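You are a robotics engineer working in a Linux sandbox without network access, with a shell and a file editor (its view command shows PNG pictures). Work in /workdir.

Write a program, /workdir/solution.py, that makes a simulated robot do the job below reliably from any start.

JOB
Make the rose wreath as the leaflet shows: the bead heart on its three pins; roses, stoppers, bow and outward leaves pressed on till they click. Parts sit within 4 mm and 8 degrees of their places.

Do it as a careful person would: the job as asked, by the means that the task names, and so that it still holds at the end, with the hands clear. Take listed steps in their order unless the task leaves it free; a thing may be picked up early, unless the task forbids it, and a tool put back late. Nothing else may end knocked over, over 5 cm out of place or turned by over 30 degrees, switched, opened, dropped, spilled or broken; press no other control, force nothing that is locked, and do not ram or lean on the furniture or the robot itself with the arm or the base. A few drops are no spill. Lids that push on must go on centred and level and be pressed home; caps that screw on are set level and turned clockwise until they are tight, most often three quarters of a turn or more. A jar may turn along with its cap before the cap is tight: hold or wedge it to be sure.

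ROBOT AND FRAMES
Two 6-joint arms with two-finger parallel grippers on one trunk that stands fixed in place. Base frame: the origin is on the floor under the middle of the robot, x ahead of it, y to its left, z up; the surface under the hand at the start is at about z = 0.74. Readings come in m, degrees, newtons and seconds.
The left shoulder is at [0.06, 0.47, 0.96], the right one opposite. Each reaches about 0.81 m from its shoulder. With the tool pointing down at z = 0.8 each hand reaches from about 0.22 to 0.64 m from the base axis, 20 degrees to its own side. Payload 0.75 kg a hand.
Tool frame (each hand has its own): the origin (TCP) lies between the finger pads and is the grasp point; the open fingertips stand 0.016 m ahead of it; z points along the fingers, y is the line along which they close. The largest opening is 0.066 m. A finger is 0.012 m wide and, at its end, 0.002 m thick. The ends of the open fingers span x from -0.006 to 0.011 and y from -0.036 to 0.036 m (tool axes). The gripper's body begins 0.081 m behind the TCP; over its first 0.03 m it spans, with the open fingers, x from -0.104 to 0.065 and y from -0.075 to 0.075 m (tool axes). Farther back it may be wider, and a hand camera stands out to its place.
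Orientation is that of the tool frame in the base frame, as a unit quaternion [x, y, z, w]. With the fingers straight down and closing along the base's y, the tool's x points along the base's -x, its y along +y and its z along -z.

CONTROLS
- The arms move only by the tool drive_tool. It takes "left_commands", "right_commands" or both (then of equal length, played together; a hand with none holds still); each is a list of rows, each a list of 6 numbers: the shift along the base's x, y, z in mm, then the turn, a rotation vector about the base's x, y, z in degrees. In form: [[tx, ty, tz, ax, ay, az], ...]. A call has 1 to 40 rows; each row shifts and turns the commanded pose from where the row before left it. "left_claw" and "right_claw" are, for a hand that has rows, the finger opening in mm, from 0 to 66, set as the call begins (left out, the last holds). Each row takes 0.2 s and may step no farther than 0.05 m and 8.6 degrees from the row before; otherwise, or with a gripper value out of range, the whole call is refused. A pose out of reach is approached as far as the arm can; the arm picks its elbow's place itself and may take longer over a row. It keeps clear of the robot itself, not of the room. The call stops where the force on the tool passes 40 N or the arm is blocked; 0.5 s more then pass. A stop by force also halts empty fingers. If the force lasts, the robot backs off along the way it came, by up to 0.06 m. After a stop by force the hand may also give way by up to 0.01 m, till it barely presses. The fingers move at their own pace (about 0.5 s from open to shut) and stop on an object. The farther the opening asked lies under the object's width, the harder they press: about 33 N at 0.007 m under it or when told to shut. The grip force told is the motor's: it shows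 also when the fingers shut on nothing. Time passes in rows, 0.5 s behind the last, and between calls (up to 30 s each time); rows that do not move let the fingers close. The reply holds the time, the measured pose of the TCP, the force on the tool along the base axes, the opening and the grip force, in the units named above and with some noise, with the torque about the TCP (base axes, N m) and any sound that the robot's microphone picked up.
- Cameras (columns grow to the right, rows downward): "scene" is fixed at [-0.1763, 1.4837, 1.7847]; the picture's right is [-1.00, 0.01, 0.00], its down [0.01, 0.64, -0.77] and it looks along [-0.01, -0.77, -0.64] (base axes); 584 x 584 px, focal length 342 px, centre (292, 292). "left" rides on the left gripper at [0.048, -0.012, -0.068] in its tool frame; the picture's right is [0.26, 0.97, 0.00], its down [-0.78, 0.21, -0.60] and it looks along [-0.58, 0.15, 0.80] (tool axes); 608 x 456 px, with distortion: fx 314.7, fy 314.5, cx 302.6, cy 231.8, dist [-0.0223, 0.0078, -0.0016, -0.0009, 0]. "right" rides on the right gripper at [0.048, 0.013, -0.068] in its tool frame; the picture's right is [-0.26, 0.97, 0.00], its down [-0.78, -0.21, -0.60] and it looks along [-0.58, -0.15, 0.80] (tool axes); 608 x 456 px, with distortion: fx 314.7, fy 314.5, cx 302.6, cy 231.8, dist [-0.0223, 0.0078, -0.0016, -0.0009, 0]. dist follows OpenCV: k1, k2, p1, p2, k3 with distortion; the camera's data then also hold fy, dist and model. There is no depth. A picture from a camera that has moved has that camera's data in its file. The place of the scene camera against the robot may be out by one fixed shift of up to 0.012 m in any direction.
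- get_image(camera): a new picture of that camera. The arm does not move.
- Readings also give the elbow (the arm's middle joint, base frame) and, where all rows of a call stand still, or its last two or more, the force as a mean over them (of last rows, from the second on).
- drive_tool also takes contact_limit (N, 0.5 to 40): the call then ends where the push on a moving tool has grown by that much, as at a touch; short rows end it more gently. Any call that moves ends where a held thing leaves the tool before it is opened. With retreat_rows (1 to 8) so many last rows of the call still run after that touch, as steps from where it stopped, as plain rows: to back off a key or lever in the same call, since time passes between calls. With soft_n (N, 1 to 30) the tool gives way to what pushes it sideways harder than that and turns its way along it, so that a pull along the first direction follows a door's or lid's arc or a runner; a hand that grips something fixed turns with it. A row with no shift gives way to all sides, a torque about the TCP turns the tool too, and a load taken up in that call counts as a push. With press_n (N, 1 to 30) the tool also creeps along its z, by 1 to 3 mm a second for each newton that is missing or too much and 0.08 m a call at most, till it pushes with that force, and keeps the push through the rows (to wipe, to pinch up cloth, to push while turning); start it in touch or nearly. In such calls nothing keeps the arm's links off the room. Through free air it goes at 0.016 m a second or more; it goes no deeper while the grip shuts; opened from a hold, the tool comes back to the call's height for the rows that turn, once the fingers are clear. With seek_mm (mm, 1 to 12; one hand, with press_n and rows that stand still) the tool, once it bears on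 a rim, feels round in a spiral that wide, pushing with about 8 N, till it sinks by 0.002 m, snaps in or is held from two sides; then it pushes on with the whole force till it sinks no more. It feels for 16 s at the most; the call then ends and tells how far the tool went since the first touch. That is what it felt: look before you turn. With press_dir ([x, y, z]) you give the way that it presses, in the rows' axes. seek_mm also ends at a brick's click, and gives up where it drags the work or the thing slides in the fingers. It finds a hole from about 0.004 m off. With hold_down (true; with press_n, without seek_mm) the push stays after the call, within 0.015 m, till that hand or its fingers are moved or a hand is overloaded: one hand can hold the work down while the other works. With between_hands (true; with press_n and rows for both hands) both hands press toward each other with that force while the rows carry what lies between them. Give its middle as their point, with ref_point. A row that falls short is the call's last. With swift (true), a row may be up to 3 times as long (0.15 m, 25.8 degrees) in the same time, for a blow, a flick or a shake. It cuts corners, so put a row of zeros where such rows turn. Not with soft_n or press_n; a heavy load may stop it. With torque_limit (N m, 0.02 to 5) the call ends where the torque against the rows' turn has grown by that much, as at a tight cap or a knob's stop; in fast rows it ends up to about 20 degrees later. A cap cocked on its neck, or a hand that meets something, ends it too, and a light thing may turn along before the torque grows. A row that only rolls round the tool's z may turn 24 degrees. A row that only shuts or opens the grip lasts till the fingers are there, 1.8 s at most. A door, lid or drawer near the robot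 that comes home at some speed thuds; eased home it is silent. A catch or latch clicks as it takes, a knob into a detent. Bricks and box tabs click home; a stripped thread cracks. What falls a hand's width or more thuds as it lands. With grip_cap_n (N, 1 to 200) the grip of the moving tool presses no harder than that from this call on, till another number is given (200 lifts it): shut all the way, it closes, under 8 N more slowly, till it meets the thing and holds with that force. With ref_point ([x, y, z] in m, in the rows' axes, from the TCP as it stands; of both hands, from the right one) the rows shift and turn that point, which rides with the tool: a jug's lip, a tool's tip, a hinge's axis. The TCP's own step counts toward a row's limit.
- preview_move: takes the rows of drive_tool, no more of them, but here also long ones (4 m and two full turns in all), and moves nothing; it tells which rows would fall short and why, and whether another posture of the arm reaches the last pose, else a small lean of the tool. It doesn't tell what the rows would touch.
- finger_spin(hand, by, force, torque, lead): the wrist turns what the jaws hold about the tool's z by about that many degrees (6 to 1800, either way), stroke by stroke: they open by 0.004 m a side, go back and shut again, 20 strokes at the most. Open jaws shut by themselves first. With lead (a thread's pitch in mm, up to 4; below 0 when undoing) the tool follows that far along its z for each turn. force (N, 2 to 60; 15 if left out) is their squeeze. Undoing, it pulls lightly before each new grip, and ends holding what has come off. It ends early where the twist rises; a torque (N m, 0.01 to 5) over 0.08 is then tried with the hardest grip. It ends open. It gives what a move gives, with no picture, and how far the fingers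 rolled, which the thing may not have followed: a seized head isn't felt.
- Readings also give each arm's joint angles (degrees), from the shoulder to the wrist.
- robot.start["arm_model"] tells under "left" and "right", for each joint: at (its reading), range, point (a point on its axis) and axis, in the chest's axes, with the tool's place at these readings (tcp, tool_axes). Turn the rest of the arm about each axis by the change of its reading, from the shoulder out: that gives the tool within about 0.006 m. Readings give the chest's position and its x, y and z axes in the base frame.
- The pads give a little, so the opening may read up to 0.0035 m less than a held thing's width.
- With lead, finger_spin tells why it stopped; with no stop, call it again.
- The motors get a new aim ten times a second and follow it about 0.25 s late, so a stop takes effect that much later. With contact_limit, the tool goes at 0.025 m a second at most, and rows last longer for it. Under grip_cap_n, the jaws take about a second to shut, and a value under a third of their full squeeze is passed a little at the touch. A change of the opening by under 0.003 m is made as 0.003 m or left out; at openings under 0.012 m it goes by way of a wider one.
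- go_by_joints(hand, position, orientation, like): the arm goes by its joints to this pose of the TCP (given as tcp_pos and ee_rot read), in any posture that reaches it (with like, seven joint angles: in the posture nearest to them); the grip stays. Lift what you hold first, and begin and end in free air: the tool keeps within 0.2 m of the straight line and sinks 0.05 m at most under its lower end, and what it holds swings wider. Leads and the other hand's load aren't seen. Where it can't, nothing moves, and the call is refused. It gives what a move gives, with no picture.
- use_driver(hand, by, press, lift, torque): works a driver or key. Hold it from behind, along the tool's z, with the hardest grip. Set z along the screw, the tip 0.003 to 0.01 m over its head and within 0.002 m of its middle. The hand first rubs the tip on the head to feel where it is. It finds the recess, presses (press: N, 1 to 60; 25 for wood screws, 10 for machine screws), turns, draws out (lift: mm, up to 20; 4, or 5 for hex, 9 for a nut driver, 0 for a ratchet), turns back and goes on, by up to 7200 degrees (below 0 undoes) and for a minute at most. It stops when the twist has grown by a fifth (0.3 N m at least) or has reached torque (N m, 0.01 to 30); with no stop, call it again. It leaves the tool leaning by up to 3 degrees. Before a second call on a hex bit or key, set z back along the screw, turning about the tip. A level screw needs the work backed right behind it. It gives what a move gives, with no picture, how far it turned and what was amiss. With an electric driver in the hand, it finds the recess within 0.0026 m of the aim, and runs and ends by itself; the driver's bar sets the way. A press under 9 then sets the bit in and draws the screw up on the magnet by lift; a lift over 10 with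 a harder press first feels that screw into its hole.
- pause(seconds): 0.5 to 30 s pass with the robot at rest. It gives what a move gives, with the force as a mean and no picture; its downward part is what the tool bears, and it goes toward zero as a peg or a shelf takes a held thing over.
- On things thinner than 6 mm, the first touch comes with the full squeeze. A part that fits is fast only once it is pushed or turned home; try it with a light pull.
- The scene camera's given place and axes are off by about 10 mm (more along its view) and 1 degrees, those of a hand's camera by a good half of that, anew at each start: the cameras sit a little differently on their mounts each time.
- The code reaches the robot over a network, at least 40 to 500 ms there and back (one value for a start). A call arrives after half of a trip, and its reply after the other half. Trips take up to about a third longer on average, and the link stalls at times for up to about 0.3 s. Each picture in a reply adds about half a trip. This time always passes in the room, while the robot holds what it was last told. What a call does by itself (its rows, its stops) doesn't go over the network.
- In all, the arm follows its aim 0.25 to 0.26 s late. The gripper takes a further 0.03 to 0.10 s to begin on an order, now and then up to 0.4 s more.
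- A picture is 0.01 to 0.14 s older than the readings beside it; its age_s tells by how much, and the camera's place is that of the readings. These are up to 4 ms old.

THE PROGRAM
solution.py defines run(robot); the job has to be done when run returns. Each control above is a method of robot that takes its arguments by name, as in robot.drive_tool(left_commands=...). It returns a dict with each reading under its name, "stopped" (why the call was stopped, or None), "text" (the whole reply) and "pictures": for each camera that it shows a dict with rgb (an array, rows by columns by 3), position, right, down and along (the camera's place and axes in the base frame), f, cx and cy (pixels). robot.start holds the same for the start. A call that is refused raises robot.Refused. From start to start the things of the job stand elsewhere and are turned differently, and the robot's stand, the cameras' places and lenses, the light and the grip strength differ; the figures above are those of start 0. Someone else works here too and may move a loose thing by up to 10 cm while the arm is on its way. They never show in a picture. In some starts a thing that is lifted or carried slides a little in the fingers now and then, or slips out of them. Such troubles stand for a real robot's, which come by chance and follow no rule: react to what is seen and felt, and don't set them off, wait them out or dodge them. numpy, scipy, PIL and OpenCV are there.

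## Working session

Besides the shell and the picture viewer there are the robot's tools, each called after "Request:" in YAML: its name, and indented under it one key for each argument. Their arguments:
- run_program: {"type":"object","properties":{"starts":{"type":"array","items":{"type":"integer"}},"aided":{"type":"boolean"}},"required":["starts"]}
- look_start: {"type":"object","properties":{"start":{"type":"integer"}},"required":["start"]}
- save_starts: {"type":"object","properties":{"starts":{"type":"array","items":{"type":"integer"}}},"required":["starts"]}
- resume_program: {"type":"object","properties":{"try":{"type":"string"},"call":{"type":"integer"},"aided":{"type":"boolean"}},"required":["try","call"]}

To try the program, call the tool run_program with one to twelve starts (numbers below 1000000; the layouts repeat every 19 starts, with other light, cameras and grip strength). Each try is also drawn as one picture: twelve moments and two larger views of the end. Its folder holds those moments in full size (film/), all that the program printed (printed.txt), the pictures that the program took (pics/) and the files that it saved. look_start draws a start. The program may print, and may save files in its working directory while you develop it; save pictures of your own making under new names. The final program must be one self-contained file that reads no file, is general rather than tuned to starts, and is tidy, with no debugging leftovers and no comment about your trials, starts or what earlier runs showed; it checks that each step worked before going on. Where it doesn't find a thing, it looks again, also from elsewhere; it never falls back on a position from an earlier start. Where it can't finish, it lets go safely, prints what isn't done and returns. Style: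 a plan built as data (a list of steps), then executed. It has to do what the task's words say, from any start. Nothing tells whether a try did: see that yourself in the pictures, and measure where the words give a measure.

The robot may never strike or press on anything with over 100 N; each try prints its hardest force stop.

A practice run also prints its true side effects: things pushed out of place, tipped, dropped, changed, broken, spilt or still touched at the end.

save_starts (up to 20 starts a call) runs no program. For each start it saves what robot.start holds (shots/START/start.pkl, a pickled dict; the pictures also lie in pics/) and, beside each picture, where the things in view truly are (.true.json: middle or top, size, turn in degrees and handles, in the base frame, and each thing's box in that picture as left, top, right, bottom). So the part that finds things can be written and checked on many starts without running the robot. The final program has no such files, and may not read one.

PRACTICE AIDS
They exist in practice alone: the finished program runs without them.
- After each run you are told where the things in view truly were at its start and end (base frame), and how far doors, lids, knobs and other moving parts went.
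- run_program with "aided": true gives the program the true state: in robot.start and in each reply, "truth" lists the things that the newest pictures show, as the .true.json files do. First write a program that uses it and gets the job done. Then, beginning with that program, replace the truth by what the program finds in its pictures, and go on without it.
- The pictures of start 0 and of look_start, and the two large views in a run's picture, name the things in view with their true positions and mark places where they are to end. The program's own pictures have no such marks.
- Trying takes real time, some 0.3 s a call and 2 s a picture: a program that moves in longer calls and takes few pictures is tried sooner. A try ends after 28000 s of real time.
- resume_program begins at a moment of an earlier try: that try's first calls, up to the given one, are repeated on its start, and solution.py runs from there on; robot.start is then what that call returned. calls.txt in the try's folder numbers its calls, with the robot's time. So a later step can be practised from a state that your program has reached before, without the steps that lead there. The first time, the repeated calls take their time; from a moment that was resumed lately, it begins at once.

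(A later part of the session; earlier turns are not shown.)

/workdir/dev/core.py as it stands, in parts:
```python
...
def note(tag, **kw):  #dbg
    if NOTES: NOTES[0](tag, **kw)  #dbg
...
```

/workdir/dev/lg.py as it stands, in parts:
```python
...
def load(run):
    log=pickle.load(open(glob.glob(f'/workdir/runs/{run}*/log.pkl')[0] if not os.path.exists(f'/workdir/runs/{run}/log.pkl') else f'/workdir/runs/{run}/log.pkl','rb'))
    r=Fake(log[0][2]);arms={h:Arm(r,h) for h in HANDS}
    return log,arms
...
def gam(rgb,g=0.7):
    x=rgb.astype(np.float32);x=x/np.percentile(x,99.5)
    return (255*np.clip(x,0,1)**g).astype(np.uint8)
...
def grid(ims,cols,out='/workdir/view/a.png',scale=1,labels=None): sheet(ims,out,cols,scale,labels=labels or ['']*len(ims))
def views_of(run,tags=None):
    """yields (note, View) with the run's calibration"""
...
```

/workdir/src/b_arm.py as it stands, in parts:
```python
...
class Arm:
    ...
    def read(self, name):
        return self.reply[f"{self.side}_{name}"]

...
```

```bash
cd /workdir; cat src/j_job.py src/p_plan.py dev/e7.py dev/rec.py dev/lg.py dev/build.py
```

```text
# ---------------------------------------------------------------- handling the parts

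Step = namedtuple("Step", "kind slot peg")
Move = namedtuple("Move", "cost arm part tool spot")
RELAY_COST = 5.0
HELD = np.array([0.0005, 0.0003, 0.0005, 0.008, 0.02, 0.008])


class Held:
    """A part in a hand. Grip is the part's pose in the tool's frame."""

    def __init__(self, arm, part, view):
        self.arm, self.part, self.first_view = arm, part, view
        self.grip = self.first_grip = inv(view.tool) @ part.pose
        self.width = arm.read("grip_width")

    @property
    def pose(self):
        return self.arm.pose @ self.grip

    def check(self, view):
        """Take up any slide of the part in the fingers from a view."""
        if self.arm.read("grip_width") < self.width - 0.007:
            raise Trouble(f"the {self.part.kind} slipped out of the fingers")
        look, pivot = self.part.look, frame(pos=PINCH)
        if look.pieces is ROSE:
            result = follow_texture(self.first_view, ROSE, self.first_grip, view, HELD * 3, pivot)
            grip = result.pose
        else:
            result = fit([Sight(view, look.pieces, look.mix)], view.tool @ self.grip, HELD * 3, pivot=view.tool @ pivot)
            grip = inv(view.tool) @ result.pose
        say("   held", (grip - self.first_grip)[:3, 3] * 1e3, np.degrees(turn_between(self.first_grip, grip)), "q", result.quality, "w", self.arm.read("grip_width") * 1e3)  #dbg
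        if result.quality > 0.3:
            self.grip = grip


class Worker(Bench):
    """Plans and carries out the steps."""

    # -- planning

    def efforts(self, arm, kind, poses, opening, obstacles, count):
        """For each pose of a part and each hold: the least effort, and the tool's pose for it."""
        ways, costs = holds(kind)
        tools = np.array(poses)[:, None, None] @ turns(count if is_round(kind) else 1)[:, None] @ ways
        cost = effort(arm, tools, opening, obstacles) + costs / 2
        return cost.min(1), np.take_along_axis(tools, cost.argmin(1)[:, None, :, None, None], 1)[:, 0]

    def choose(self, step):
        """The best next move toward a step: a part straight to its place, or to a spot for a new grasp."""
        kind, grasp = step.kind, GRASPS[step.kind]
        loose = [part for part in self.parts if part.kind == kind and part.slot is None]
        moves, picks = [], {}
        for part in loose:
            obstacles = self.obstacles(part)
            for arm in self.arms:
                pick, tools = self.efforts(arm, kind, [part.pose], grasp.opening, obstacles, 36)
                place = self.efforts(arm, kind, [self.form @ step.slot], grasp.width + 0.004, obstacles, 48)[0]
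                picks[part, arm] = pick[0], tools[0], place[0]
                best = (pick + place).argmin()
                moves.append(Move((pick + place).min(), arm, part, tools[0, best], None))
        if moves and min(move.cost for move in moves) > RELAY_COST + 1 and kind != "bead heart":
            moves += self.relays(kind, picks)
        move = min(moves, key=lambda move: move.cost, default=None)
        if move is None or not np.isfinite(move.cost):
            raise Trouble(f"no {kind} is in sight and in reach")
        return move

    def free_spots(self, kind, obstacles):
        """Poses on the bare mat, clear of all else, at which a part of this kind may be put down."""
        cells = BENCH.points[::8, ::8][cv2.erode(cv2.dilate(self.bare, disc(41)), disc(77))[::8, ::8] > 0]
        cells = cells[np.argsort(np.max([norm(cells - arm.shoulder[:2], axis=1) for arm in self.arms], 0))]
        poses = np.array([level(x, y, TABLE, 0) for x, y in cells])[:, None] @ turns(1 if is_round(kind) else 8)
        rims = np.vstack([circle(radius, 0.006, 12) + (x, y, 0) for x, y, radius, _ in GRASPS[kind].posts])
        middles = np.array([(x, y, 0.006) for x, y, _, _ in GRASPS[kind].posts])
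        free = obstacles.clearance(poses, np.vstack([rims, middles])) > 0.012
        return poses[free][:100 if is_round(kind) else 240]

    def relays(self, kind, picks):
        grasp, obstacles, moves = GRASPS[kind], self.obstacles(), []
        spots = self.free_spots(kind, obstacles)
        if not len(spots):
            return moves
        there = {arm: self.efforts(arm, kind, spots, grasp.opening, obstacles, 18)[0] for arm in self.arms}
        onward = np.min([(there[arm] + place).min(1) for (_, arm), (_, _, place) in picks.items()], 0)
        for (part, arm), (pick, tools, _) in picks.items():
            costs = pick + there[arm] + onward[:, None]
            i, best = np.unravel_index(costs.argmin(), costs.shape)
            moves.append(Move(RELAY_COST + 0.7 * costs[i, best], arm, part, tools[best], spots[i]))
        return moves

    def best_pose(self, held, pose, opening):
        """The pose itself, or for a round part that turn of it which suits the hand best."""
        poses = pose @ turns(72 if is_round(held.part.kind) else 1)
        costs = effort(held.arm, poses @ inv(held.grip), opening, self.obstacles(held.part))
        if not np.isfinite(costs.min()):
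            raise Trouble(f"the {held.part.kind} can't be put there as it is held")
        return poses[costs.argmin()]

    # -- picking up and putting down

    def inspect(self, view, part):
        """Measure a loose part's pose from a near view; it may have been moved a little."""
        look = part.look
        sights = [Sight(view, look.pieces, look.mix)]
        near = [other for other in self.candidates([view], part.kind, Area.around(part.pose[:3, 3], 0.06), 0.45)
                if self.is_new(other, part)]
        for pose in [other.pose for other in near[:2]] + [part.pose]:
            result = fit_turned(sights, pose) if look.pieces is ROSE else fit(sights, pose)
            say("   inspect", (result.pose - part.pose)[:2, 3] * 1e3, result.quality, result.seen)  #dbg
            if result.quality > 0.55 and result.seen > 0.2:
                part.pose = result.pose if look.pieces is not STOPPER else frame(pos=result.pose[:3, 3])
                return
        raise Trouble(f"the {part.kind} is no longer where it was")

    def pick(self, arm, part, tool):
        grasp, planned = part.grasp, part.pose
        self.travel(arm, raised(tool, HOVER), rest=3, claw=grasp.opening)
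        note("hover", kind=part.kind, pose=part.pose)  #dbg
        self.inspect(arm.look(), part)
        if norm((part.pose - planned)[:2, 3]) > 0.012:
            return None
        tool = shifted(tool, (part.pose - planned)[:3, 3]) if is_round(part.kind) else part.pose @ inv(planned) @ tool
        arm.glide(raised(tool, 0.014), 0.012)
        for _ in range(3):
            arm.nudge(tool, PINCH)
            if norm(apply(arm.pose, PINCH) - apply(tool, PINCH)) < 0.0018:
                break
        say("   at", (apply(arm.pose, PINCH) - apply(tool, PINCH)) * 1e3, _)  #dbg
        arm.send([], rest=5, claw=0)
        note("shut", kind=part.kind, pose=part.pose)  #dbg
        view = arm.look()
        if abs(arm.read("grip_width") - grasp.width) > 0.006:
            self.let_go(arm, grasp.opening)
            raise Trouble(f"the fingers did not close on the {part.kind}")
        across = view.tool[:3, 1] * (1, 1, 0)
        centred = shifted(part.pose, across * (across @ (apply(view.tool, PINCH) - apply(tool, PINCH))))
        result = fit([Sight(view, part.look.pieces, part.look.mix)], centred, np.array([0.002, 0.002, 0.0004, 0.01, 0.01, 0.06]))
        say("   shut", (result.pose - centred)[:3, 3] * 1e3, result.quality, "w", arm.read("grip_width") * 1e3, "g", arm.read("grasp_force"), "grip", (inv(view.tool) @ result.pose)[:3, 3] * 1e3)  #dbg
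        part.pose = result.pose if result.quality > 0.35 else centred
        return Held(arm, part, view)

    def let_go(self, arm, opening):
        arm.send([arm.joints], rest=1)
        arm.play = np.zeros(6)
        arm.send([], rest=3, claw=opening)
        arm.glide(raised(arm.pose, HOVER), 0.012, rest=3)

    def carry(self, held, pose):
        hang = (held.arm.pose - held.pose)[2, 3]
        self.travel(held.arm, pose @ inv(held.grip), hang=max(hang - 0.005, 0.02), rest=3)
        note("carried", kind=held.part.kind, grip=held.grip)  #dbg
        view = held.arm.look()
        held.check(view)
        return view

    def set_down(self, held, spot):
        arm, part = held.arm, held.part
        spot = self.best_pose(held, spot, part.grasp.opening)
        self.carry(held, raised(spot, 0.03))
        arm.glide(raised(spot, 0.008) @ inv(held.grip), 0.01)
        arm.nudge(raised(spot, -0.001) @ inv(held.grip), held.grip[:3, 3], rest=3)
        say("   set", (held.pose - spot)[:3, 3] * 1e3)  #dbg
        part.pose = level(*held.pose[:2, 3], TABLE, yaw_of(held.pose))
        self.let_go(arm, part.grasp.opening)

    # -- pressing on

    def press_on(self, held, step):
        arm, part = held.arm, held.part
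        opening = part.grasp.width + 0.004
        slot = inv(self.form) @ self.best_pose(held, self.form @ step.slot, opening)
        for attempt in range(4):
            view = self.carry(held, raised(self.form @ slot, step.peg + 0.036))
            self.locate_form(view, slot, cv2.dilate(view.cover(part.look.pieces, view.tool @ held.grip), disc(9)), part)
            if self.insert(held, self.form @ slot, step.peg):
                part.slot = slot
                self.let_go(arm, arm.read("grip_width") + 0.006)
                note("left", kind=part.kind, slot=slot)  #dbg
                if AFTER: self.locate_form(arm.look(), slot)  #dbg
                return
            arm.send([arm.joints], rest=1)
            arm.play = np.zeros(6)
        raise Trouble(f"the {part.kind} did not go on its peg")

    def insert(self, held, seat, peg):
        """Lower a part's socket over the peg and press till it clicks. Peg is the height of its top over the seat."""
        arm, mouth = held.arm, held.grip[:3, 3]
        tool = seat @ inv(held.grip)

        def miss():
            return held.pose[:3, 3] - seat[:3, 3]

        def show(tag):  #dbg
            say("    ", tag, miss() * 1e3, "rot", np.degrees(turn_between(tool, arm.pose)), "F", arm.reply.get(arm.side + "_mean force"), arm.sounds)  #dbg

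        arm.sounds = ""
        arm.glide(raised(tool, peg + 0.015), 0.008)
        show("glide")  #dbg
        for gap in (0.005, 0.004, 0.003, 0.002):
            arm.nudge(raised(tool, peg + gap), mouth)
            show("near")  #dbg
            if norm(miss()[:2]) < 0.001:
                break
        arm.nudge(raised(tool, peg - 0.007), mouth, rest=3)
        show("in")  #dbg
        if miss()[2] > peg - 0.003:
            return False
        arm.follow([arm.steer(shifted(arm.pose, (0, 0, -drop)), mouth) for drop in np.linspace(0, miss()[2], 5)[1:]], touching=True)
        show("down")  #dbg
        base = arm.sent
        for force in (5, 10, 15, 20, 25, 30):
            if "snap" in arm.sounds:
                break
            arm.send(np.linspace(arm.sent, base + arm.load(mouth, force), 3)[1:], rest=3)
            show(f"press {force}")  #dbg
        return "snap" in arm.sounds

    def do(self, step):
        """Bring one part to its place, in one move or by way of the bench."""
        for _ in range(6):
            move = self.choose(step)
            say(step.kind, step.slot[:2, 3] * 1e3, move.arm.side, "from", move.part.pose[:2, 3] * 1e3, "cost", move.cost, "lean", np.degrees(np.arccos(-move.tool[2, 2])), "via", None if move.spot is None else move.spot[:2, 3] * 1e3, "call", self.robot.n)  #dbg
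            try:
                held = self.pick(move.arm, move.part, move.tool)
            except Trouble as trouble:
                say("TROUBLE", str(trouble))  #dbg
                self.survey()
                continue
            if held is None:
                continue
            if move.spot is None:
                return self.press_on(held, step)
            self.set_down(held, move.spot)
        raise Trouble(f"the {step.kind} could not be brought to its place")


AFTER = True  #dbg
# ---------------------------------------------------------------- the plan

def steps(kind, places, seat, top, yaws=None):
    return [Step(kind, level(x, y, seat, rad(yaw)), top - seat) for (x, y), yaw in zip(places, yaws or [0] * len(places))]


PLAN = (steps("red rose", RED_PEGS, PAD, ROSE_PEG_TOP)
        + steps("cream rose", CREAM_PEGS, PAD, ROSE_PEG_TOP)
        + steps("pink rose", PINK_PEGS[::-1], PAD, ROSE_PEG_TOP)
        + steps("bead heart", [(0, 0)], RIM, PIN_TOP)
        + steps("stopper", PINS, RIM + 0.003, PIN_TOP)
        + steps("leaf sprig", LEAF_PEGS, RIM, RIM_PEG_TOP, [23, -23, 101.6, -101.6])
        + steps("bow", [BOW_PEG], RIM, RIM_PEG_TOP))


def go(robot):
    w=Worker(robot);w.calibrate();w.survey();S=this_start()
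    todo={2:PLAN[:11],3:PLAN[15:]+PLAN[12:15]}[S]
    for step in todo:
        if step.kind=='stopper': step=Step(step.kind,raised(step.slot,-0.003),step.peg+0.003)
        try: w.do(step)
        except Trouble as t:
            say('TROUBLE',str(t))
            for a in w.busy: w.let_go(a,0.066)
            w.survey()
import pickle, time, os
np.set_printoptions(precision=4, suppress=True, linewidth=200)
class Recorder:
    def __init__(s, robot):
        s._r = robot; s.start = robot.start; s.Refused = robot.Refused; s.log = [('start', {}, robot.start)]; s.n = 0; s.truth = None
    def __getattr__(s, name):
        f = getattr(s._r, name)
        def g(**kw):
            r = f(**kw); s.n += 1
            r2 = dict(r); r2.pop('text', None); r2['n'] = s.n
            if r.get('pictures'):
                r2['pictures'] = {c: dict(p, rgb=None) for c, p in r['pictures'].items()}
                s.truth = r.get('truth')
            else: r2.pop('truth', None)
            s.log.append((name, kw, r2)); return r
        return g
    def note(s, tag, **kw): s.log.append(('note', dict(kw, tag=tag), {}))
    def save(s): pickle.dump(s.log, open('log.pkl', 'wb'))
def this_start(): return int(os.getcwd().split('start')[-1].split('_')[0])
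def run(robot):
    import sys, traceback
    robot = Recorder(robot); NOTES.append(robot.note); out = sys.stdout; sys.stdout = open('out.txt', 'w', buffering=1); t0 = time.time()
    try: go(robot)
    except BaseException:
        traceback.print_exc(file=sys.stdout); print(traceback.format_exc()[-200:], file=out)
    finally:
        print('END cpu', time.process_time(), 'wall', time.time() - t0, 'calls', robot.n)
        sys.stdout.close(); sys.stdout = out; robot.save()
import sys,pickle,glob,os
sys.path.insert(0,'/workdir/dev');sys.path.insert(0,'/workdir/tools')
from core import *
from sheet import sheet
np.set_printoptions(precision=4,suppress=True,linewidth=200)
class Fake:
    def __init__(s,start): s.start=start
def load(run):
    log=pickle.load(open(glob.glob(f'/workdir/runs/{run}*/log.pkl')[0] if not os.path.exists(f'/workdir/runs/{run}/log.pkl') else f'/workdir/runs/{run}/log.pkl','rb'))
    r=Fake(log[0][2]);arms={h:Arm(r,h) for h in HANDS}
    return log,arms
def pic(reply):
    c,p=next(iter(reply['pictures'].items()));p=dict(p)
    if p['rgb'].ndim<3: p['rgb']=cv2.imdecode(p['rgb'],1)
    return c,p
def gam(rgb,g=0.7):
    x=rgb.astype(np.float32);x=x/np.percentile(x,99.5)
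    return (255*np.clip(x,0,1)**g).astype(np.uint8)
from PIL import Image,ImageDraw
def plot(series,title='',size=(330,220),equal=False):
    """series: list of (x,y,colour or list of colours,line)"""
    im=Image.new('RGB',size,'white');d=ImageDraw.Draw(im)
    X=np.concatenate([np.ravel(s[0]) for s in series]);Y=np.concatenate([np.ravel(s[1]) for s in series])
    x0,x1,y0,y1=X.min(),X.max()+1e-9,Y.min(),Y.max()+1e-9
    if equal:
        s=max((x1-x0)/(size[0]-50),(y1-y0)/(size[1]-35));x1=x0+s*(size[0]-50);y1=y0+s*(size[1]-35)
    f=lambda x,y:(40+(x-x0)/(x1-x0)*(size[0]-50),size[1]-18-(y-y0)/(y1-y0)*(size[1]-35))
    def ticks(a,b):
        st=10**np.floor(np.log10((b-a)/2.5));st*=max([k for k in(1,2,5) if (b-a)/(st*k)>=2.5]);return np.arange(np.ceil(a/st),np.floor(b/st)+1)*st
    for t in ticks(x0,x1): d.line([f(t,y0),f(t,y1)],fill=(220,220,220));d.text((f(t,y0)[0]-8,size[1]-14),f'{t:.4g}',fill='black')
    for t in ticks(y0,y1): d.line([f(x0,t),f(x1,t)],fill=(220,220,220) if abs(t)>1e-12 else (120,120,120));d.text((1,f(x0,t)[1]-5),f'{t:.4g}',fill='black')
    for s in series:
        P=[f(x,y) for x,y in zip(s[0],s[1])]
        if len(s)>3 and s[3]: d.line(P,fill=s[2])
        for i,(x,y) in enumerate(P): d.ellipse([x-1.5,y-1.5,x+1.5,y+1.5],fill=s[2] if isinstance(s[2],(str,tuple)) else s[2][i])
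    d.text((45,1),title,fill='black');return np.array(im)
def grid(ims,cols,out='/workdir/view/a.png',scale=1,labels=None): sheet(ims,out,cols,scale,labels=labels or ['']*len(ims))
def views_of(run,tags=None):
    """yields (note, View) with the run's calibration"""
    log,arms=load(run);out=[];form=None
    for n,kw,r in log:
        if n=='note' and kw['tag']=='calib':
            for a,e in zip(arms.values(),kw['errors']): a.set_errors(e)
            form=kw['form']
    note={}
    for n,kw,r in log:
        if n in('drive_tool','pause','go_by_joints'):
            for a in arms.values(): a.reply=r
        elif n=='note' and kw['tag'] not in('aim','calib'): note=kw
        elif n=='get_image':
            if tags is None or note.get('tag') in tags:
                c,p=pic(r)
                if c in arms: v=View(arms[c],p);v.truth=r.get('truth');v.note=note;out.append(v)
            note={}
    return out,arms,form
def draw(v,pts,col=(0,255,0),im=None,s=2,g=0.7,r=1):
    if im is None: im=cv2.resize(gam(v.rgb,g),None,fx=s,fy=s,interpolation=cv2.INTER_CUBIC)
    for u in v.project(pts).reshape(-1,2): cv2.circle(im,tuple(int(x) for x in np.clip((u+0.5)*s-0.5,-1e4,1e4)*16),r*16,col,-1,cv2.LINE_AA,4)
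    return im
def truth_conv(form,truth):
    c=np.array([t for t in truth if 'form' in t['name']][0]['centre'])
    return lambda t:level(*apply(form,[t['centre'][0]-c[0]+0.012,t['centre'][1]-c[1],0]),rad(t['yaw'])+yaw_of(form))
def ortho(v,M,z,half=0.04,n=200):
    g=(np.arange(n)+0.5)/n*2*half-half;X,Y=np.meshgrid(g,-g)
    return sample(v.rgb,v.project(apply(M,np.stack([X,Y,X*0+z],-1))))
def closeups(run,name):
    V,arms,form=views_of(run,('close','survey'));conv=truth_conv(form,sum([v.truth for v in V],[]));out=[]
    for v in V:
        if v.note['tag']=='close' and name in v.note['name']:
            c=[t for t in v.truth if t['name']==v.note['name'].replace('_part','')]
            if c:
                t=min(c,key=lambda t:norm(conv(t)[:3,3]-v.note['p']));v.part=conv(t);v.t=t;v.run=run;out.append(v)
    return out
def overlay(v,pieces,pose,im=None,col=(0,0,255),s=1.5):
    if im is None: im=cv2.resize(gam(v.rgb,0.7),None,fx=s,fy=s,interpolation=cv2.INTER_CUBIC)
    for u in Sight(v,pieces,(1,0,0)).outline(pose)[1]: cv2.circle(im,tuple(int(x) for x in ((u+0.5)*s-0.5)*16),12,col,-1,cv2.LINE_AA,4)
    return im
def crop(im,v,p,half,s=1.5):
    c=np.clip((v.project(p)*s).astype(int),-200,1100)+600;h=int(half*s);return np.pad(im,((600,900),(600,900),(0,0)))[c[1]-h:c[1]+h,c[0]-h:c[0]+h]
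import sys,glob
parts=sorted(glob.glob('/workdir/src/[a-y]_*.py'))
src=''.join(open(p).read() for p in parts)
open('/workdir/dev/core.py','w').write(src)
extra=''.join(open(p).read() for p in sys.argv[1:])
open('/workdir/solution.py','w').write(src+extra)
```

```bash
cd /workdir; tail -n +200 runs/010_start2/out.txt | grep -v '^survey' | head -120; echo ------; grep -v '^survey' runs/010_start3/out.txt
```

```text
     near [0.41, 0.15, 23.56] rot [0.53, -0.35, 0.04] F [0.11, 1.08, 0.11] 
     in [-0.76, -1.1, 18.36] rot [0.54, -0.1, -0.02] F [-0.61, -1.21, 1.95] 
   held [0.72, 0.03, 0.24] [-0.43, 1.43, -0.08] q 0.39 w 43.1
   form [0.07, -0.21] 1.41 rough [-0.05, -0.15] q 0.85 [np.float64(0.02), np.float64(0.17), np.float64(1.0)]
     glide [1.78, -1.91, 40.57] rot [0.36, -0.42, -0.06] F [0.74, 1.08, 1.57] 
     near [1.19, -0.99, 23.93] rot [0.22, -0.32, -0.24] F [0.68, 0.55, 1.68] 
     near [0.62, -1.06, 22.64] rot [0.29, -0.16, -0.3] F [-0.58, -1.62, 1.52] 
     near [-1.07, -0.69, 20.31] rot [0.07, -0.19, 0.02] F [-2.79, -5.81, 1.19] 
     near [-0.49, -0.16, 20.74] rot [0.12, -0.5, 0.38] F [0.44, 2.21, -1.32] 
     in [1.02, 2.89, 21.03] rot [1.2, -0.81, 0.09] F [-2.41, -5.06, 3.58] 
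   held [0.47, -0.15, 0.4] [-0.07, 1.35, -0.25] q 0.45 w 43.1
   form [-0.09, 0.25] 1.39 rough [-0.01, 0.12] q 0.87 [np.float64(0.02), np.float64(0.17), np.float64(1.0)]
     glide [-1.1, 0.84, 38.34] rot [0.24, -0.14, 0.01] F [0.61, 1.82, 1.4] 
     near [-1.69, -0.52, 23.46] rot [-0.24, -0.03, 0.05] F [-1.02, -0.86, 1.06] 
     near [-0.6, -0.17, 21.95] rot [0.09, -0.03, 0.24] F [0.12, 0.83, 0.97] 
     in [1.07, 0.85, 20.13] rot [0.56, -0.27, 0.02] F [-2.26, -3.82, 5.11] 
   held [0.53, 0.12, 0.32] [-0.54, 1.32, 0.16] q 0.45 w 43.1
   form [0.38, 0.32] 1.32 rough [-0.01, 0.06] q 0.83 [np.float64(0.02), np.float64(0.18), np.float64(1.0)]
     glide [1.18, -0.88, 43.28] rot [0.42, -0.11, 0.03] F [0.9, 1.28, 1.33] 
     near [1.47, 0.12, 25.6] rot [0.46, -0.25, 0.13] F [0.75, 0.82, 1.4] 
     near [0.26, 0.3, 23.59] rot [0.45, -0.01, 0.18] F [0.97, 0.99, 1.37] 
     in [0.09, 0.86, 19.57] rot [0.41, 0.13, 0.04] F [-3.48, -8.04, 6.97] 
TROUBLE the pink rose did not go on its peg
pink rose [78.0, -91.0] right from [248.0, -214.0] cost 0.38 lean 0.0 via None call 574
   inspect [3.4, 7.12] 0.91 1.0
   at [0.86, 2.18, 2.11] 2
   shut [-0.23, 0.27, 0.05] 0.85 w 43.3 g 33.1 grip [-0.72, -0.42, 39.44]
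   held [-0.07, -0.03, -0.32] [0.17, -0.25, -0.44] q 0.53 w 43.3
   form [0.31, 0.46] 1.47 rough [0.35, 0.72] q 0.76 [np.float64(0.41), np.float64(0.48), np.float64(0.0)]
     glide [-1.75, -1.66, 30.79] rot [-0.33, 0.15, -0.01] F [6.21, 8.18, -0.87] 
     near [0.31, 0.16, 29.89] rot [0.16, -0.38, -0.12] F [0.58, 1.29, 1.59] 
     in [-2.09, -0.86, 10.12] rot [-0.17, 0.44, -0.08] F [-4.4, -4.4, 1.4] 
     down [-1.87, -0.82, 0.72] rot [-0.18, 0.44, -0.0] F [-0.5, -0.49, 3.96] 
     press 5 [-1.74, -0.58, 0.66] rot [0.03, 0.57, -0.01] F [-0.64, -0.79, 8.42] 
     press 10 [-1.83, -0.79, -0.24] rot [0.03, 0.57, -0.02] F [-1.02, 0.51, 13.64] snap
   form [-0.06, -0.84] 1.22 rough [0.02, -0.37] q 0.75 [np.float64(0.41), np.float64(0.66)]
pink rose [78.0, 91.0] right from [324.0, -346.0] cost 5.73 lean 0.0 via [228.0, -140.0] call 596
   inspect [0.17, -0.48] 0.93 1.0
   at [-0.35, 0.53, -0.52] 0
   shut [-0.42, 0.75, -0.61] 0.87 w 43.1 g 33.4 grip [1.42, -0.51, 35.59]
   held [0.36, 0.18, -0.05] [-0.21, 0.57, -0.21] q 0.84 w 43.1
   set [-0.46, -1.0, 0.14]
pink rose [78.0, 91.0] left from [227.54, -141.0] cost 1.02 lean 16.0 via None call 609
   inspect [1.65, -0.12] 0.91 1.0
   at [1.61, 3.27, 41.57] 2
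TROUBLE the fingers did not close on the pink rose
pink rose [78.0, 91.0] left from [230.0, -142.0] cost 1.11 lean 16.0 via None call 639
   inspect [-0.66, 0.96] 0.93 1.0
   at [0.17, 3.76, 44.56] 2
TROUBLE the fingers did not close on the pink rose
pink rose [78.0, 91.0] left from [230.0, -142.0] cost 1.11 lean 16.0 via None call 668
   inspect [-0.64, 0.84] 0.92 1.0
   at [-0.3, 1.99, 42.49] 2
TROUBLE the fingers did not close on the pink rose
pink rose [78.0, 91.0] left from [230.0, -144.0] cost 1.21 lean 16.0 via None call 697
   inspect [-0.85, 2.95] 0.91 1.0
   at [-0.23, 0.93, 45.06] 2
TROUBLE the fingers did not close on the pink rose
pink rose [78.0, 91.0] left from [230.0, -142.0] cost 1.11 lean 16.0 via None call 726
   inspect [-0.68, 0.99] 0.93 1.0
   at [-0.37, 5.49, 42.28] 2
TROUBLE the fingers did not close on the pink rose
TROUBLE the pink rose could not be brought to its place
END cpu 212.543051609 wall 1284.0385129451752 calls 776
------
form guess 7.34 7
calib left 9 0.14 [-4.77, -2.81, 2.15] [-0.23, -0.17, -0.03, 0.0, -0.05, 0.58, 1.02, -0.82, 2.58]
calib right 19 0.14 [-7.41, -1.34, 3.13] [0.05, -0.06, 0.03, -0.34, 0.13, -0.51, 2.98, -2.0, 2.74]
leaf sprig [140.7, 97.9] left from [553.42, 430.7] cost 0.05 lean 0.0 via None call 69
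   inspect [-0.46, -0.62] 0.91 0.8
   at [0.63, 0.12, 0.37] 0
   shut [0.79, -0.44, -0.01] 0.51 w 10.8 g 32.7 grip [2.29, -0.43, 22.32]
   held [0.07, -0.26, 0.05] [0.26, 1.33, 0.86] q 0.62 w 10.8
   form [-0.04, -0.51] 0.71 rough [-0.39, -0.81] q 0.87 [np.float64(0.03), np.float64(0.01), np.float64(0.84)]
     glide [-0.8, 2.15, 25.58] rot [0.44, 0.03, -0.23] F [6.09, -3.67, -1.55] 
     near [-2.75, 3.19, 19.7] rot [0.31, -0.0, 0.11] F [-2.33, 1.58, 0.68] 
     near [0.81, 0.11, 19.61] rot [-0.41, -0.89, 0.2] F [-1.26, 1.12, 1.22] 
     in [1.58, -0.87, 12.53] rot [-0.58, -1.17, 0.18] F [0.02, -0.24, 2.25] 
   held [0.01, -0.22, -0.06] [0.34, 1.72, 1.68] q 0.64 w 10.8
   form [0.3, 0.25] 0.77 rough [-0.08, -0.2] q 0.83 [np.float64(0.03), np.float64(0.01), np.float64(1.0)]
     glide [-0.02, 0.91, 32.79] rot [-0.14, -0.22, -0.38] F [0.88, -0.69, 0.9] 
     near [-1.54, 2.42, 19.32] rot [0.42, 0.28, 0.19] F [-3.15, 2.75, 1.0] 
     near [1.68, -0.18, 19.13] rot [-0.07, -0.55, 0.03] F [1.1, -0.9, 0.73] 
     near [-0.69, 0.68, 17.13] rot [0.06, -0.16, 0.04] F [1.1, -1.17, 0.51] 
     in [0.43, -1.38, 11.94] rot [-0.33, -0.49, -0.09] F [-0.82, 0.32, 2.4] 
     down [0.87, -1.37, 2.97] rot [-0.28, -0.71, -0.12] F [1.33, -0.66, 2.44] 
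     press 5 [1.01, -1.5, 1.48] rot [-0.36, -0.85, -0.12] F [3.82, -1.67, 7.36] snap
   form [-0.63, -0.04] 0.73 rough [-0.63, 0.0] q 0.82 [np.float64(0.02), np.float64(0.0)]
leaf sprig [140.7, -97.9] left from [641.06, 529.51] cost 7.56 lean 25.0 via None call 95
   inspect [0.66, -0.53] 0.91 1.0
   at [0.04, 0.54, 0.02] 0
   shut [-3.15, 0.89, -0.2] 0.11 w 10.8 g 33.0 grip [-2.6, -3.16, 19.99]
   held [0.18, 0.29, 0.56] [-0.73, -0.64, 1.02] q 0.09 w 10.8
   form [0.41, 0.08] 0.64 rough [0.35, 0.01] q 0.77 [np.float64(0.1), np.float64(0.0), np.float64(0.0)]
     glide [2.94, 2.96, 30.36] rot [-0.13, -0.25, -0.53] F [7.19, -7.2, -2.24] 
     near [-1.17, 1.55, 20.09] rot [-0.5, -0.1, 0.05] F [1.9, -1.74, 0.72] 
     near [0.11, -0.82, 20.89] rot [-0.92, -0.7, 0.01] F [0.1, 0.01, 0.75] 
     in [-0.24, -0.71, 10.35] rot [-0.94, -0.31, 0.09] F [-1.65, 1.57, 1.94] 
     down [-0.14, -0.93, 3.97] rot [-1.01, -0.41, 0.19] F [-2.14, 2.19, 2.92] 
     press 5 [-0.66, -0.45, 2.53] rot [-1.16, 0.02, 0.37] F [-0.52, 0.13, 7.36] snap
   form [0.1, -1.88] 0.64 rough [1.04, -1.74] q 0.84 [np.float64(0.06), np.float64(0.14)]
leaf sprig [39.3, 150.1] left from [288.26, 195.3] cost 0.05 lean 0.0 via None call 113
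   inspect [-0.01, 0.01] 0.93 0.81
   at [0.14, 0.43, 0.71] 0
   shut [0.95, -0.57, -0.02] 0.52 w 10.8 g 32.8 grip [2.01, -0.35, 22.24]
   held [0.01, -0.16, -0.0] [0.17, 0.83, 0.72] q 0.55 w 10.8
   form [0.09, 0.08] 0.68 rough [0.29, -0.41] q 0.81 [np.float64(0.05), np.float64(0.01), np.float64(1.0)]
     glide [0.1, -0.71, 31.71] rot [0.01, 0.25, 0.04] F [0.21, -0.96, 1.42] 
     near [-1.29, 0.93, 18.23] rot [0.41, 0.82, 0.03] F [-1.11, 0.36, 0.83] 
     near [0.27, 0.89, 18.64] rot [0.27, 0.64, 0.03] F [1.97, -1.84, -1.83] 
     in [0.31, 0.66, 7.99] rot [0.26, 0.65, -0.09] F [-0.15, -0.11, 1.41] 
     down [0.68, -0.11, 1.42] rot [0.09, 0.63, -0.1] F [-0.81, 1.02, 4.22] 
     press 5 [0.43, 0.28, 0.34] rot [0.11, 0.47, -0.11] F [0.31, 0.75, 9.5] snap
   form [-0.06, -0.13] 0.7 rough [-0.03, -0.13] q 0.86 [np.float64(0.06), np.float64(0.0)]
TROUBLE no leaf sprig is in sight and in reach
bow [-126.0, 0.0] left from [289.07, -26.63] cost 0.06 lean 0.0 via None call 153
   inspect [-0.59, -0.68] 0.58 0.93
   at [-0.7, 1.28, -1.22] 2
TROUBLE the fingers did not close on the bow
bow [-126.0, 0.0] left from [289.23, -26.8] cost 0.06 lean 0.0 via None call 182
   inspect [-0.8, -0.97] 0.61 0.85
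   at [0.46, -0.23, -0.8] 0
TROUBLE the fingers did not close on the bow
bow [-126.0, 0.0] left from [288.93, -26.59] cost 0.06 lean 0.0 via None call 209
   inspect [-0.69, -0.77] 0.6 0.93
   at [-0.77, -1.03, 0.58] 1
TROUBLE the fingers did not close on the bow
bow [-126.0, 0.0] left from [287.93, -26.24] cost 0.06 lean 0.0 via None call 237
   inspect [-0.64, -1.16] 0.59 0.93
   at [0.16, 1.36, -1.0] 0
TROUBLE the fingers did not close on the bow
bow [-126.0, 0.0] left from [287.9, -26.0] cost 0.06 lean 0.0 via None call 264
   inspect [-0.85, -0.9] 0.59 0.89
   at [-0.41, -0.41, -0.7] 1
TROUBLE the fingers did not close on the bow
bow [-126.0, 0.0] left from [286.6, -26.43] cost 0.06 lean 0.0 via None call 292
   inspect [-0.09, -0.82] 0.59 0.92
   at [-0.13, 1.49, -0.29] 1
TROUBLE the fingers did not close on the bow
TROUBLE the bow could not be brought to its place
stopper [123.0, 0.0] left from [550.0, 284.0] cost 0.29 lean 8.0 via None call 341
   inspect [2.75, -0.42] 0.56 1.0
   at [0.28, 0.77, 0.74] 0
   shut [1.14, 0.62, 0.04] 0.56 w 16.6 g 33.3 grip [3.95, 0.93, 23.03]
   held [-0.32, 0.32, 3.57] [0.32, -7.24, -0.06] q 0.8 w 16.6
   form [0.21, -0.52] 0.79 rough [-0.2, 0.73] q 0.82 [np.float64(0.01), np.float64(0.04)]
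     glide [0.84, -0.03, 33.24] rot [-0.11, -0.07, 0.05] F [-4.33, 3.96, 0.52] 
     near [0.14, -0.03, 23.25] rot [0.14, 0.32, 0.41] F [-3.6, 3.55, 0.46] 
     in [0.88, 0.42, 6.86] rot [0.18, 0.07, -0.13] F [4.3, -3.08, 0.08] 
     down [2.15, -0.78, 1.85] rot [-0.07, -0.33, -0.15] F [2.7, -2.0, 5.2] 
     press 5 [1.63, -0.66, 0.85] rot [-0.07, -0.33, -0.16] F [-2.16, 1.3, 4.68] 
     press 10 [1.59, -0.82, 0.74] rot [-0.25, -0.51, -0.29] F [4.23, -3.35, 11.65] 
     press 15 [0.78, -0.03, 0.31] rot [-0.58, -0.4, -0.45] F [1.48, -0.51, 14.94] snap
   form [0.21, -1.22] 0.61 rough [0.19, 0.21] q 0.85 [np.float64(0.01), np.float64(0.04)]
stopper [-46.0, 85.0] left from [578.0, 238.0] cost 0.19 lean 8.0 via None call 360
   inspect [2.19, -2.73] 0.58 1.0
   at [-0.66, 0.73, -1.41] 2
   shut [1.03, -0.61, 0.02] 0.52 w 16.3 g 33.1 grip [2.78, 0.73, 21.02]
   held [-1.25, 0.84, 2.76] [0.11, -6.96, -0.08] q 0.82 w 16.3
   form [-0.42, 0.87] 0.7 rough [-0.13, 1.1] q 0.86 [np.float64(0.48), np.float64(0.22)]
     glide [2.48, -2.69, 38.03] rot [-0.34, -0.05, 0.47] F [-2.49, 2.37, 0.8] 
     near [1.42, -0.5, 24.11] rot [0.56, 0.72, 0.09] F [-1.42, 1.23, 0.88] 
     near [1.17, -0.48, 22.31] rot [0.6, 0.83, 0.09] F [-1.2, 1.15, 1.16] 
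     near [-0.48, 0.14, 20.62] rot [0.88, 1.22, -0.16] F [-1.26, 1.53, 1.15] 
     in [0.2, -0.56, 15.54] rot [0.87, 1.22, -0.17] F [-3.53, 4.4, 10.37] 
   held [-1.77, 0.99, 3.58] [0.06, -8.94, -0.1] q 0.87 w 16.3
   form [-1.49, 0.89] 0.8 rough [-1.08, 1.12] q 0.86 [np.float64(0.51), np.float64(0.24)]
     glide [0.92, -2.36, 36.01] rot [-0.62, -0.32, 0.26] F [-2.12, 2.21, 0.6] 
     near [-0.24, -1.81, 22.87] rot [-0.06, 0.22, -0.38] F [-1.47, 0.78, 0.92] 
     near [0.04, 0.9, 20.79] rot [0.36, 0.67, -0.12] F [-1.76, 1.63, 0.58] 
     in [0.68, 0.16, 15.12] rot [0.51, 0.74, 0.24] F [-3.97, 5.17, 8.97] 
   held [-1.9, 1.07, 3.8] [-0.11, -9.16, -0.08] q 0.88 w 16.3
   form [-1.19, 0.71] 0.85 rough [-0.82, 0.93] q 0.84 [np.float64(0.54), np.float64(0.25)]
     glide [-2.95, 1.5, 33.2] rot [0.04, 0.24, 0.31] F [0.28, -0.47, 1.2] 
     near [-0.56, -0.91, 23.43] rot [-0.46, -0.05, -0.18] F [0.32, -0.66, 1.76] 
     near [-0.68, -0.81, 21.54] rot [-0.46, -0.04, -0.18] F [-0.19, -0.43, 1.56] 
     near [0.13, 0.54, 20.23] rot [-0.43, 0.31, 0.29] F [-1.35, 0.42, 0.76] 
     in [1.14, 0.47, 14.78] rot [-0.31, 0.03, -0.2] F [-0.55, 1.36, 6.44] 
     down [2.98, -0.08, 2.37] rot [-0.13, -0.39, -0.7] F [0.33, 0.44, 3.86] 
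     press 5 [2.53, -0.02, 0.96] rot [-0.26, -0.1, -0.48] F [0.87, 0.51, 8.38] 
     press 10 [1.44, 1.67, -2.61] rot [0.18, 0.11, -0.74] F [1.83, -2.17, 6.53] 
     press 15 [0.78, 2.09, -4.0] rot [0.22, 0.22, -0.75] F [2.53, -2.31, 10.39] snap
   form [-1.67, 2.21] 0.69 rough [-1.35, 2.26] q 0.87 [np.float64(0.5), np.float64(0.3)]
stopper [-46.0, -85.0] right from [548.0, -608.0] cost 0.05 lean 8.0 via None call 398
   inspect [-0.06, -7.46] 0.21 1.0
   inspect [1.25, -3.62] 0.22 1.0
TROUBLE the stopper is no longer where it was
TROUBLE no stopper is in sight and in reach
END cpu 103.767410194 wall 655.4986498355865 calls 439
```

```bash
cd /workdir; ls runs/010_start2 runs/010_start2/film | head -40; ls runs/010_start2/pics | head -50 | tr '\n' ' '; cat tools/sheet.py; ls dev tools
```

```text
runs/010_start2:
calls.txt
film
film.png
log.pkl
out.txt
pics
printed.txt
solution.py

runs/010_start2/film:
00_0s.png
01_42s.png
02_100s.png
03_160s.png
04_274s.png
05_392s.png
06_610s.png
07_848s.png
08_1043s.png
09_1221s.png
10_1505s.png
11_1682s.png
000_left.json 000_left.png 000_right.json 000_right.png 000_scene.json 000_scene.png 004_left.json 004_left.png 006_left.json 006_left.png 009_left.json 009_left.png 011_left.json 011_left.png 014_left.json 014_left.png 016_left.json 016_left.png 019_left.json 019_left.png 022_left.json 022_left.png 024_left.json 024_left.png 028_right.json 028_right.png 031_right.json 031_right.png 033_right.json 033_right.png 036_right.json 036_right.png 038_right.json 038_right.png 041_right.json 041_right.png 043_right.json 043_right.png 046_right.json 046_right.png 049_right.json 049_right.png 051_right.json 051_right.png 054_right.json 054_right.png 056_right.json 056_right.png 059_right.json 059_right.png import sys, numpy as np
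from PIL import Image, ImageDraw
def sheet(paths, out, cols=3, scale=1.0, crop=None, labels=None):
    ims=[]
    for i,p in enumerate(paths):
        im=Image.open(p).convert('RGB') if isinstance(p,str) else Image.fromarray(p)
        if crop: im=im.crop(crop)
        im=im.resize((int(im.width*scale),int(im.height*scale)),Image.LANCZOS)
        ImageDraw.Draw(im).text((3,3),labels[i] if labels else (p[-40:] if isinstance(p,str) else str(i)),fill=(255,255,0))
        ims.append(im)
    w=max(i.width for i in ims);h=max(i.height for i in ims)
    rows=(len(ims)+cols-1)//cols
    S=Image.new('RGB',(w*cols,h*rows))
    for i,im in enumerate(ims): S.paste(im,((i%cols)*w,(i//cols)*h))
    S.save(out)
if __name__=='__main__':
    sheet(sys.argv[4:],sys.argv[1],int(sys.argv[2]),float(sys.argv[3]))
dev:
__pycache__
an1.py
an10.py
an11.py
an12.py
an13.py
an14.py
an15.py
an16.py
an17.py
an18.py
an19.py
an2.py
an20.py
an3.py
an4.py
an5.py
an6.py
an7.py
an8.py
an9.py
ba1.pkl
ba1.py
ba2.pkl
ba2.py
beads0.pkl
beads1.pkl
build.py
core.py
e3.py
e4.py
e5.py
e6.py
e7.py
form1.pkl
gen.py
kin.py
leaf1.pkl
learn.py
lg.py
rec.py
rose0.pkl
rose1.pkl
simplan.py
views.pkl
x.py

tools:
sheet.py
```

View /workdir/runs/010_start2/film.png

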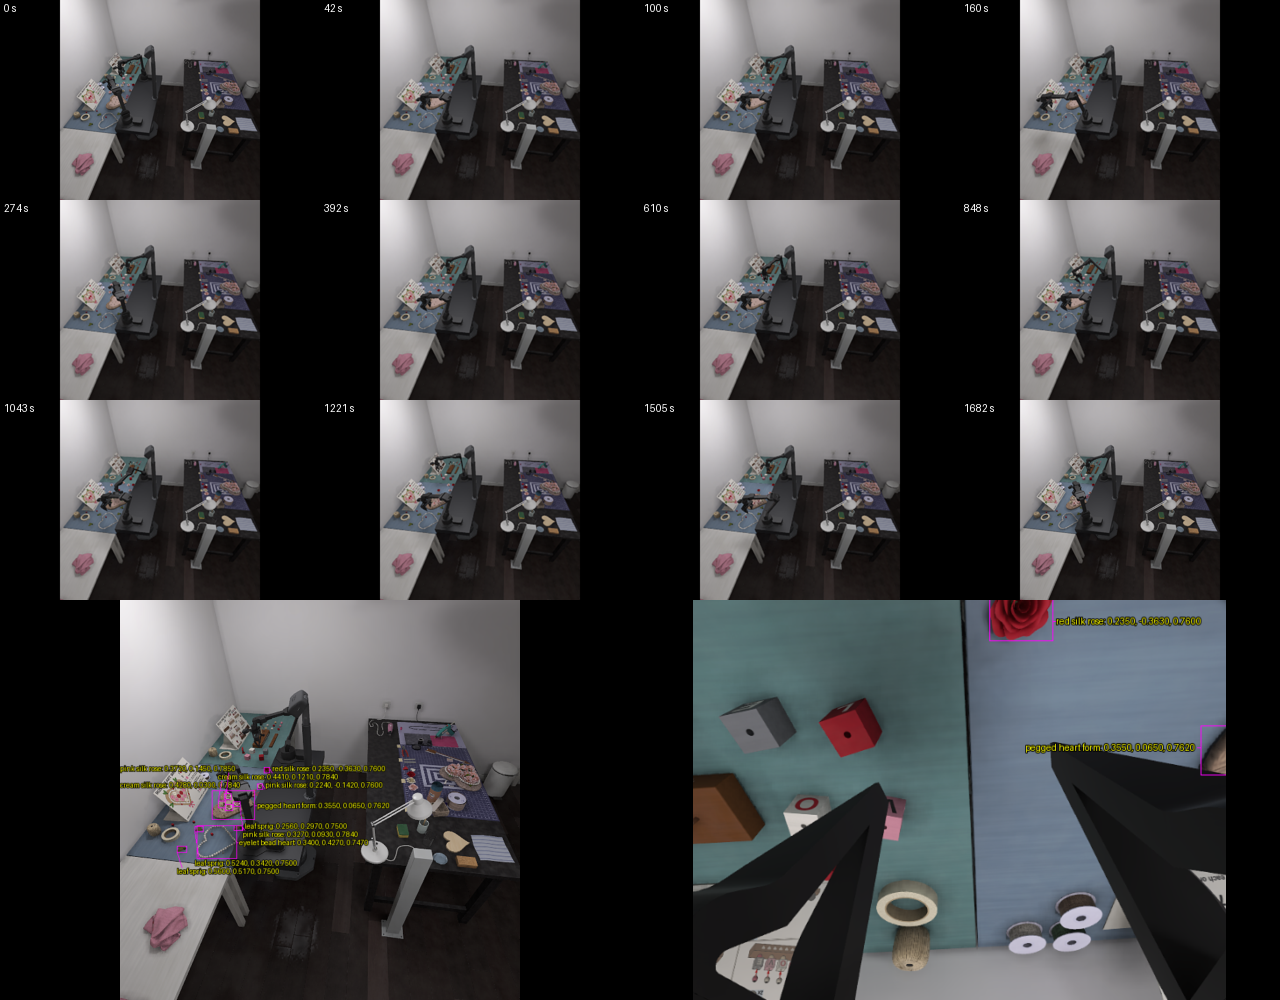

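```bash
cd /workdir; python3 - <<'E'
s=open('dev/lg.py').read()
s=s.replace("""    log=pickle.load(open(glob.glob(f'/workdir/runs/{run}*/log.pkl')[0] if not os.path.exists(f'/workdir/runs/{run}/log.pkl') else f'/workdir/runs/{run}/log.pkl','rb'))
""","""    path=glob.glob(f'/workdir/runs/{run}*/log.pkl')[0] if not os.path.exists(f'/workdir/runs/{run}/log.pkl') else f'/workdir/runs/{run}/log.pkl'
    log=pickle.load(open(path,'rb'))
    for n,kw,r in log: r['dir']=os.path.dirname(path)
""")
s=s.replace("""    if p['rgb'].ndim<3:""","""    if p['rgb'] is None: p['rgb']=np.array(Image.open(f"{reply['dir']}/pics/{reply['n']:03d}_{c}.png").convert('RGB'))
    if p['rgb'].ndim<3:""")
s=s.replace("v.truth=r.get('truth');v.note=note;","v.truth=r.get('truth');v.n=r.get('n');v.note=note;")
open('dev/lg.py','w').write(s)
E
cat > dev/an21.py <<'E'
from lg import *
V,arms,form=views_of('010_start2')
print([(v.n,v.note.get('tag')) for v in V if v.n>335 and v.n<600])
S=[v for v in V if v.note.get('tag')=='survey'][:8]
grid([gam(v.rgb) for v in S[:4]],2,labels=[str(v.n) for v in S[:4]])
for t in sum([v.truth for v in S[:4]],[]):
    if 'red' in t['name']: print(t['name'],t['centre'])
E
cd dev; python3 an21.py
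```

```text
Traceback (most recent call last):
  File "/workdir/dev/an21.py", line 2, in <module>
    V,arms,form=views_of('010_start2')
                ~~~~~~~~^^^^^^^^^^^^^^
  File "/workdir/dev/lg.py", line 55, in views_of
    c,p=pic(r)
        ~~~^^^
  File "/workdir/dev/lg.py", line 16, in pic
    if p['rgb'] is None: p['rgb']=np.array(Image.open(f"{reply['dir']}/pics/{reply['n']:03d}_{c}.png").convert('RGB'))
                                           ~~~~~~~~~~^^^^^^^^^^^^^^^^^^^^^^^^^^^^^^^^^^^^^^^^^^^^^^^^^
FileNotFoundError: [Errno 2] No such file or directory: '/workdir/runs/010_start2/pics/003_left.png'
```

View /workdir/view/a.png

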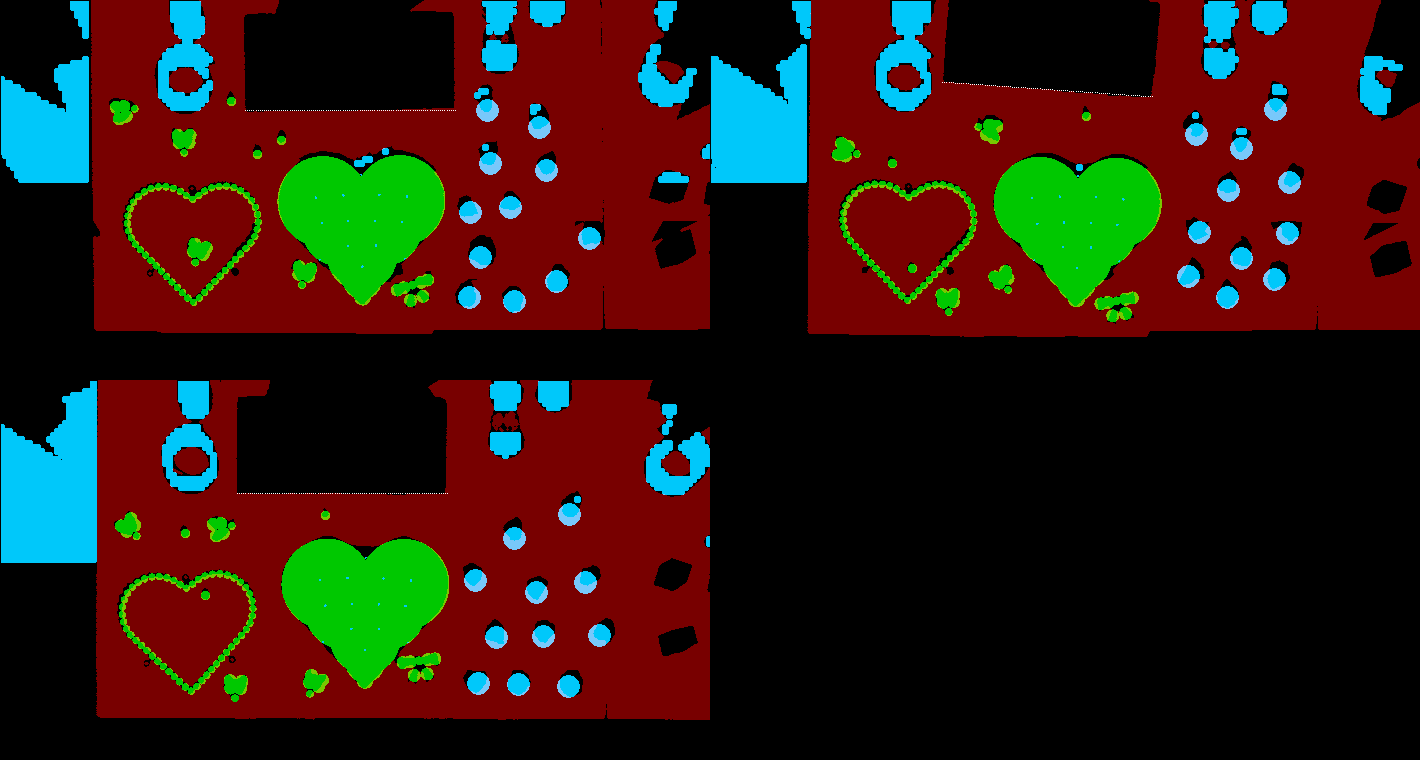

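```bash
cd /workdir; head -20 runs/010_start2/calls.txt | cut -c1-200; python3 - <<'E'
s=open('dev/lg.py').read()
s=s.replace("""    for n,kw,r in log: r['dir']=os.path.dirname(path)
""","""    files=sorted([f for f in glob.glob(os.path.dirname(path)+'/pics/*.png') if int(os.path.basename(f).split('_')[0])>0],key=lambda f:int(os.path.basename(f).split('_')[0]))
    for f,r in zip(files,[r for n,kw,r in log if n=='get_image']): r['file']=f
""")
s=s.replace("""f"{reply['dir']}/pics/{reply['n']:03d}_{c}.png\"""","reply['file']")
open('dev/lg.py','w').write(s)
E
cd dev; python3 an21.py; ls ../runs/010_start2/pics/*.png | wc -l; grep -c get_image ../runs/010_start2/calls.txt
```

```text
1 3.1 s drive_tool
2 6.5 s drive_tool
3 6.7 s get_image
4 10.0 s drive_tool
5 10.2 s get_image
6 13.3 s drive_tool
7 13.5 s get_image
8 17.7 s drive_tool
9 17.9 s get_image
10 22.0 s drive_tool
11 22.2 s get_image
12 26.9 s drive_tool
13 27.1 s get_image
14 30.4 s drive_tool
15 30.6 s get_image
16 33.9 s drive_tool
17 34.1 s get_image
18 37.4 s drive_tool
19 37.6 s get_image
20 41.9 s drive_tool
[(337, 'survey'), (339, 'survey'), (343, 'hover'), (347, 'shut'), (349, 'carried'), (355, 'carried'), (364, 'carried'), (373, 'carried'), (385, 'survey'), (387, 'survey'), (389, 'survey'), (391, 'survey'), (394, 'survey'), (396, 'survey'), (398, 'survey'), (400, 'survey'), (403, 'hover'), (407, 'shut'), (409, 'carried'), (419, 'left'), (421, 'hover'), (425, 'shut'), (427, 'carried'), (436, 'left'), (438, 'hover'), (442, 'shut'), (444, 'carried'), (453, 'carried'), (464, 'left'), (466, 'hover'), (471, 'shut'), (473, 'carried'), (481, 'carried'), (493, 'left'), (495, 'hover'), (499, 'shut'), (501, 'carried'), (508, 'carried'), (518, 'left'), (520, 'hover'), (524, 'shut'), (526, 'carried'), (533, 'carried'),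 (542, 'carried'), (549, 'carried'), (559, 'survey'), (561, 'survey'), (563, 'survey'), (565, 'survey'), (568, 'survey'), (570, 'survey'), (572, 'survey'), (574, 'survey'), (578, 'hover'), (584, 'shut'), (586, 'carried'), (596, 'left'), (598, 'hover')]
red silk rose [0.235, -0.363, 0.76]
red silk rose [0.436, -0.185, 0.76]
red silk rose [0.235, -0.363, 0.76]
red silk rose [0.436, -0.185, 0.76]
red silk rose [0.235, -0.363, 0.76]
red silk rose [0.436, -0.185, 0.76]
red silk rose [0.235, -0.363, 0.76]
red silk rose [0.436, -0.185, 0.76]
270
267
```

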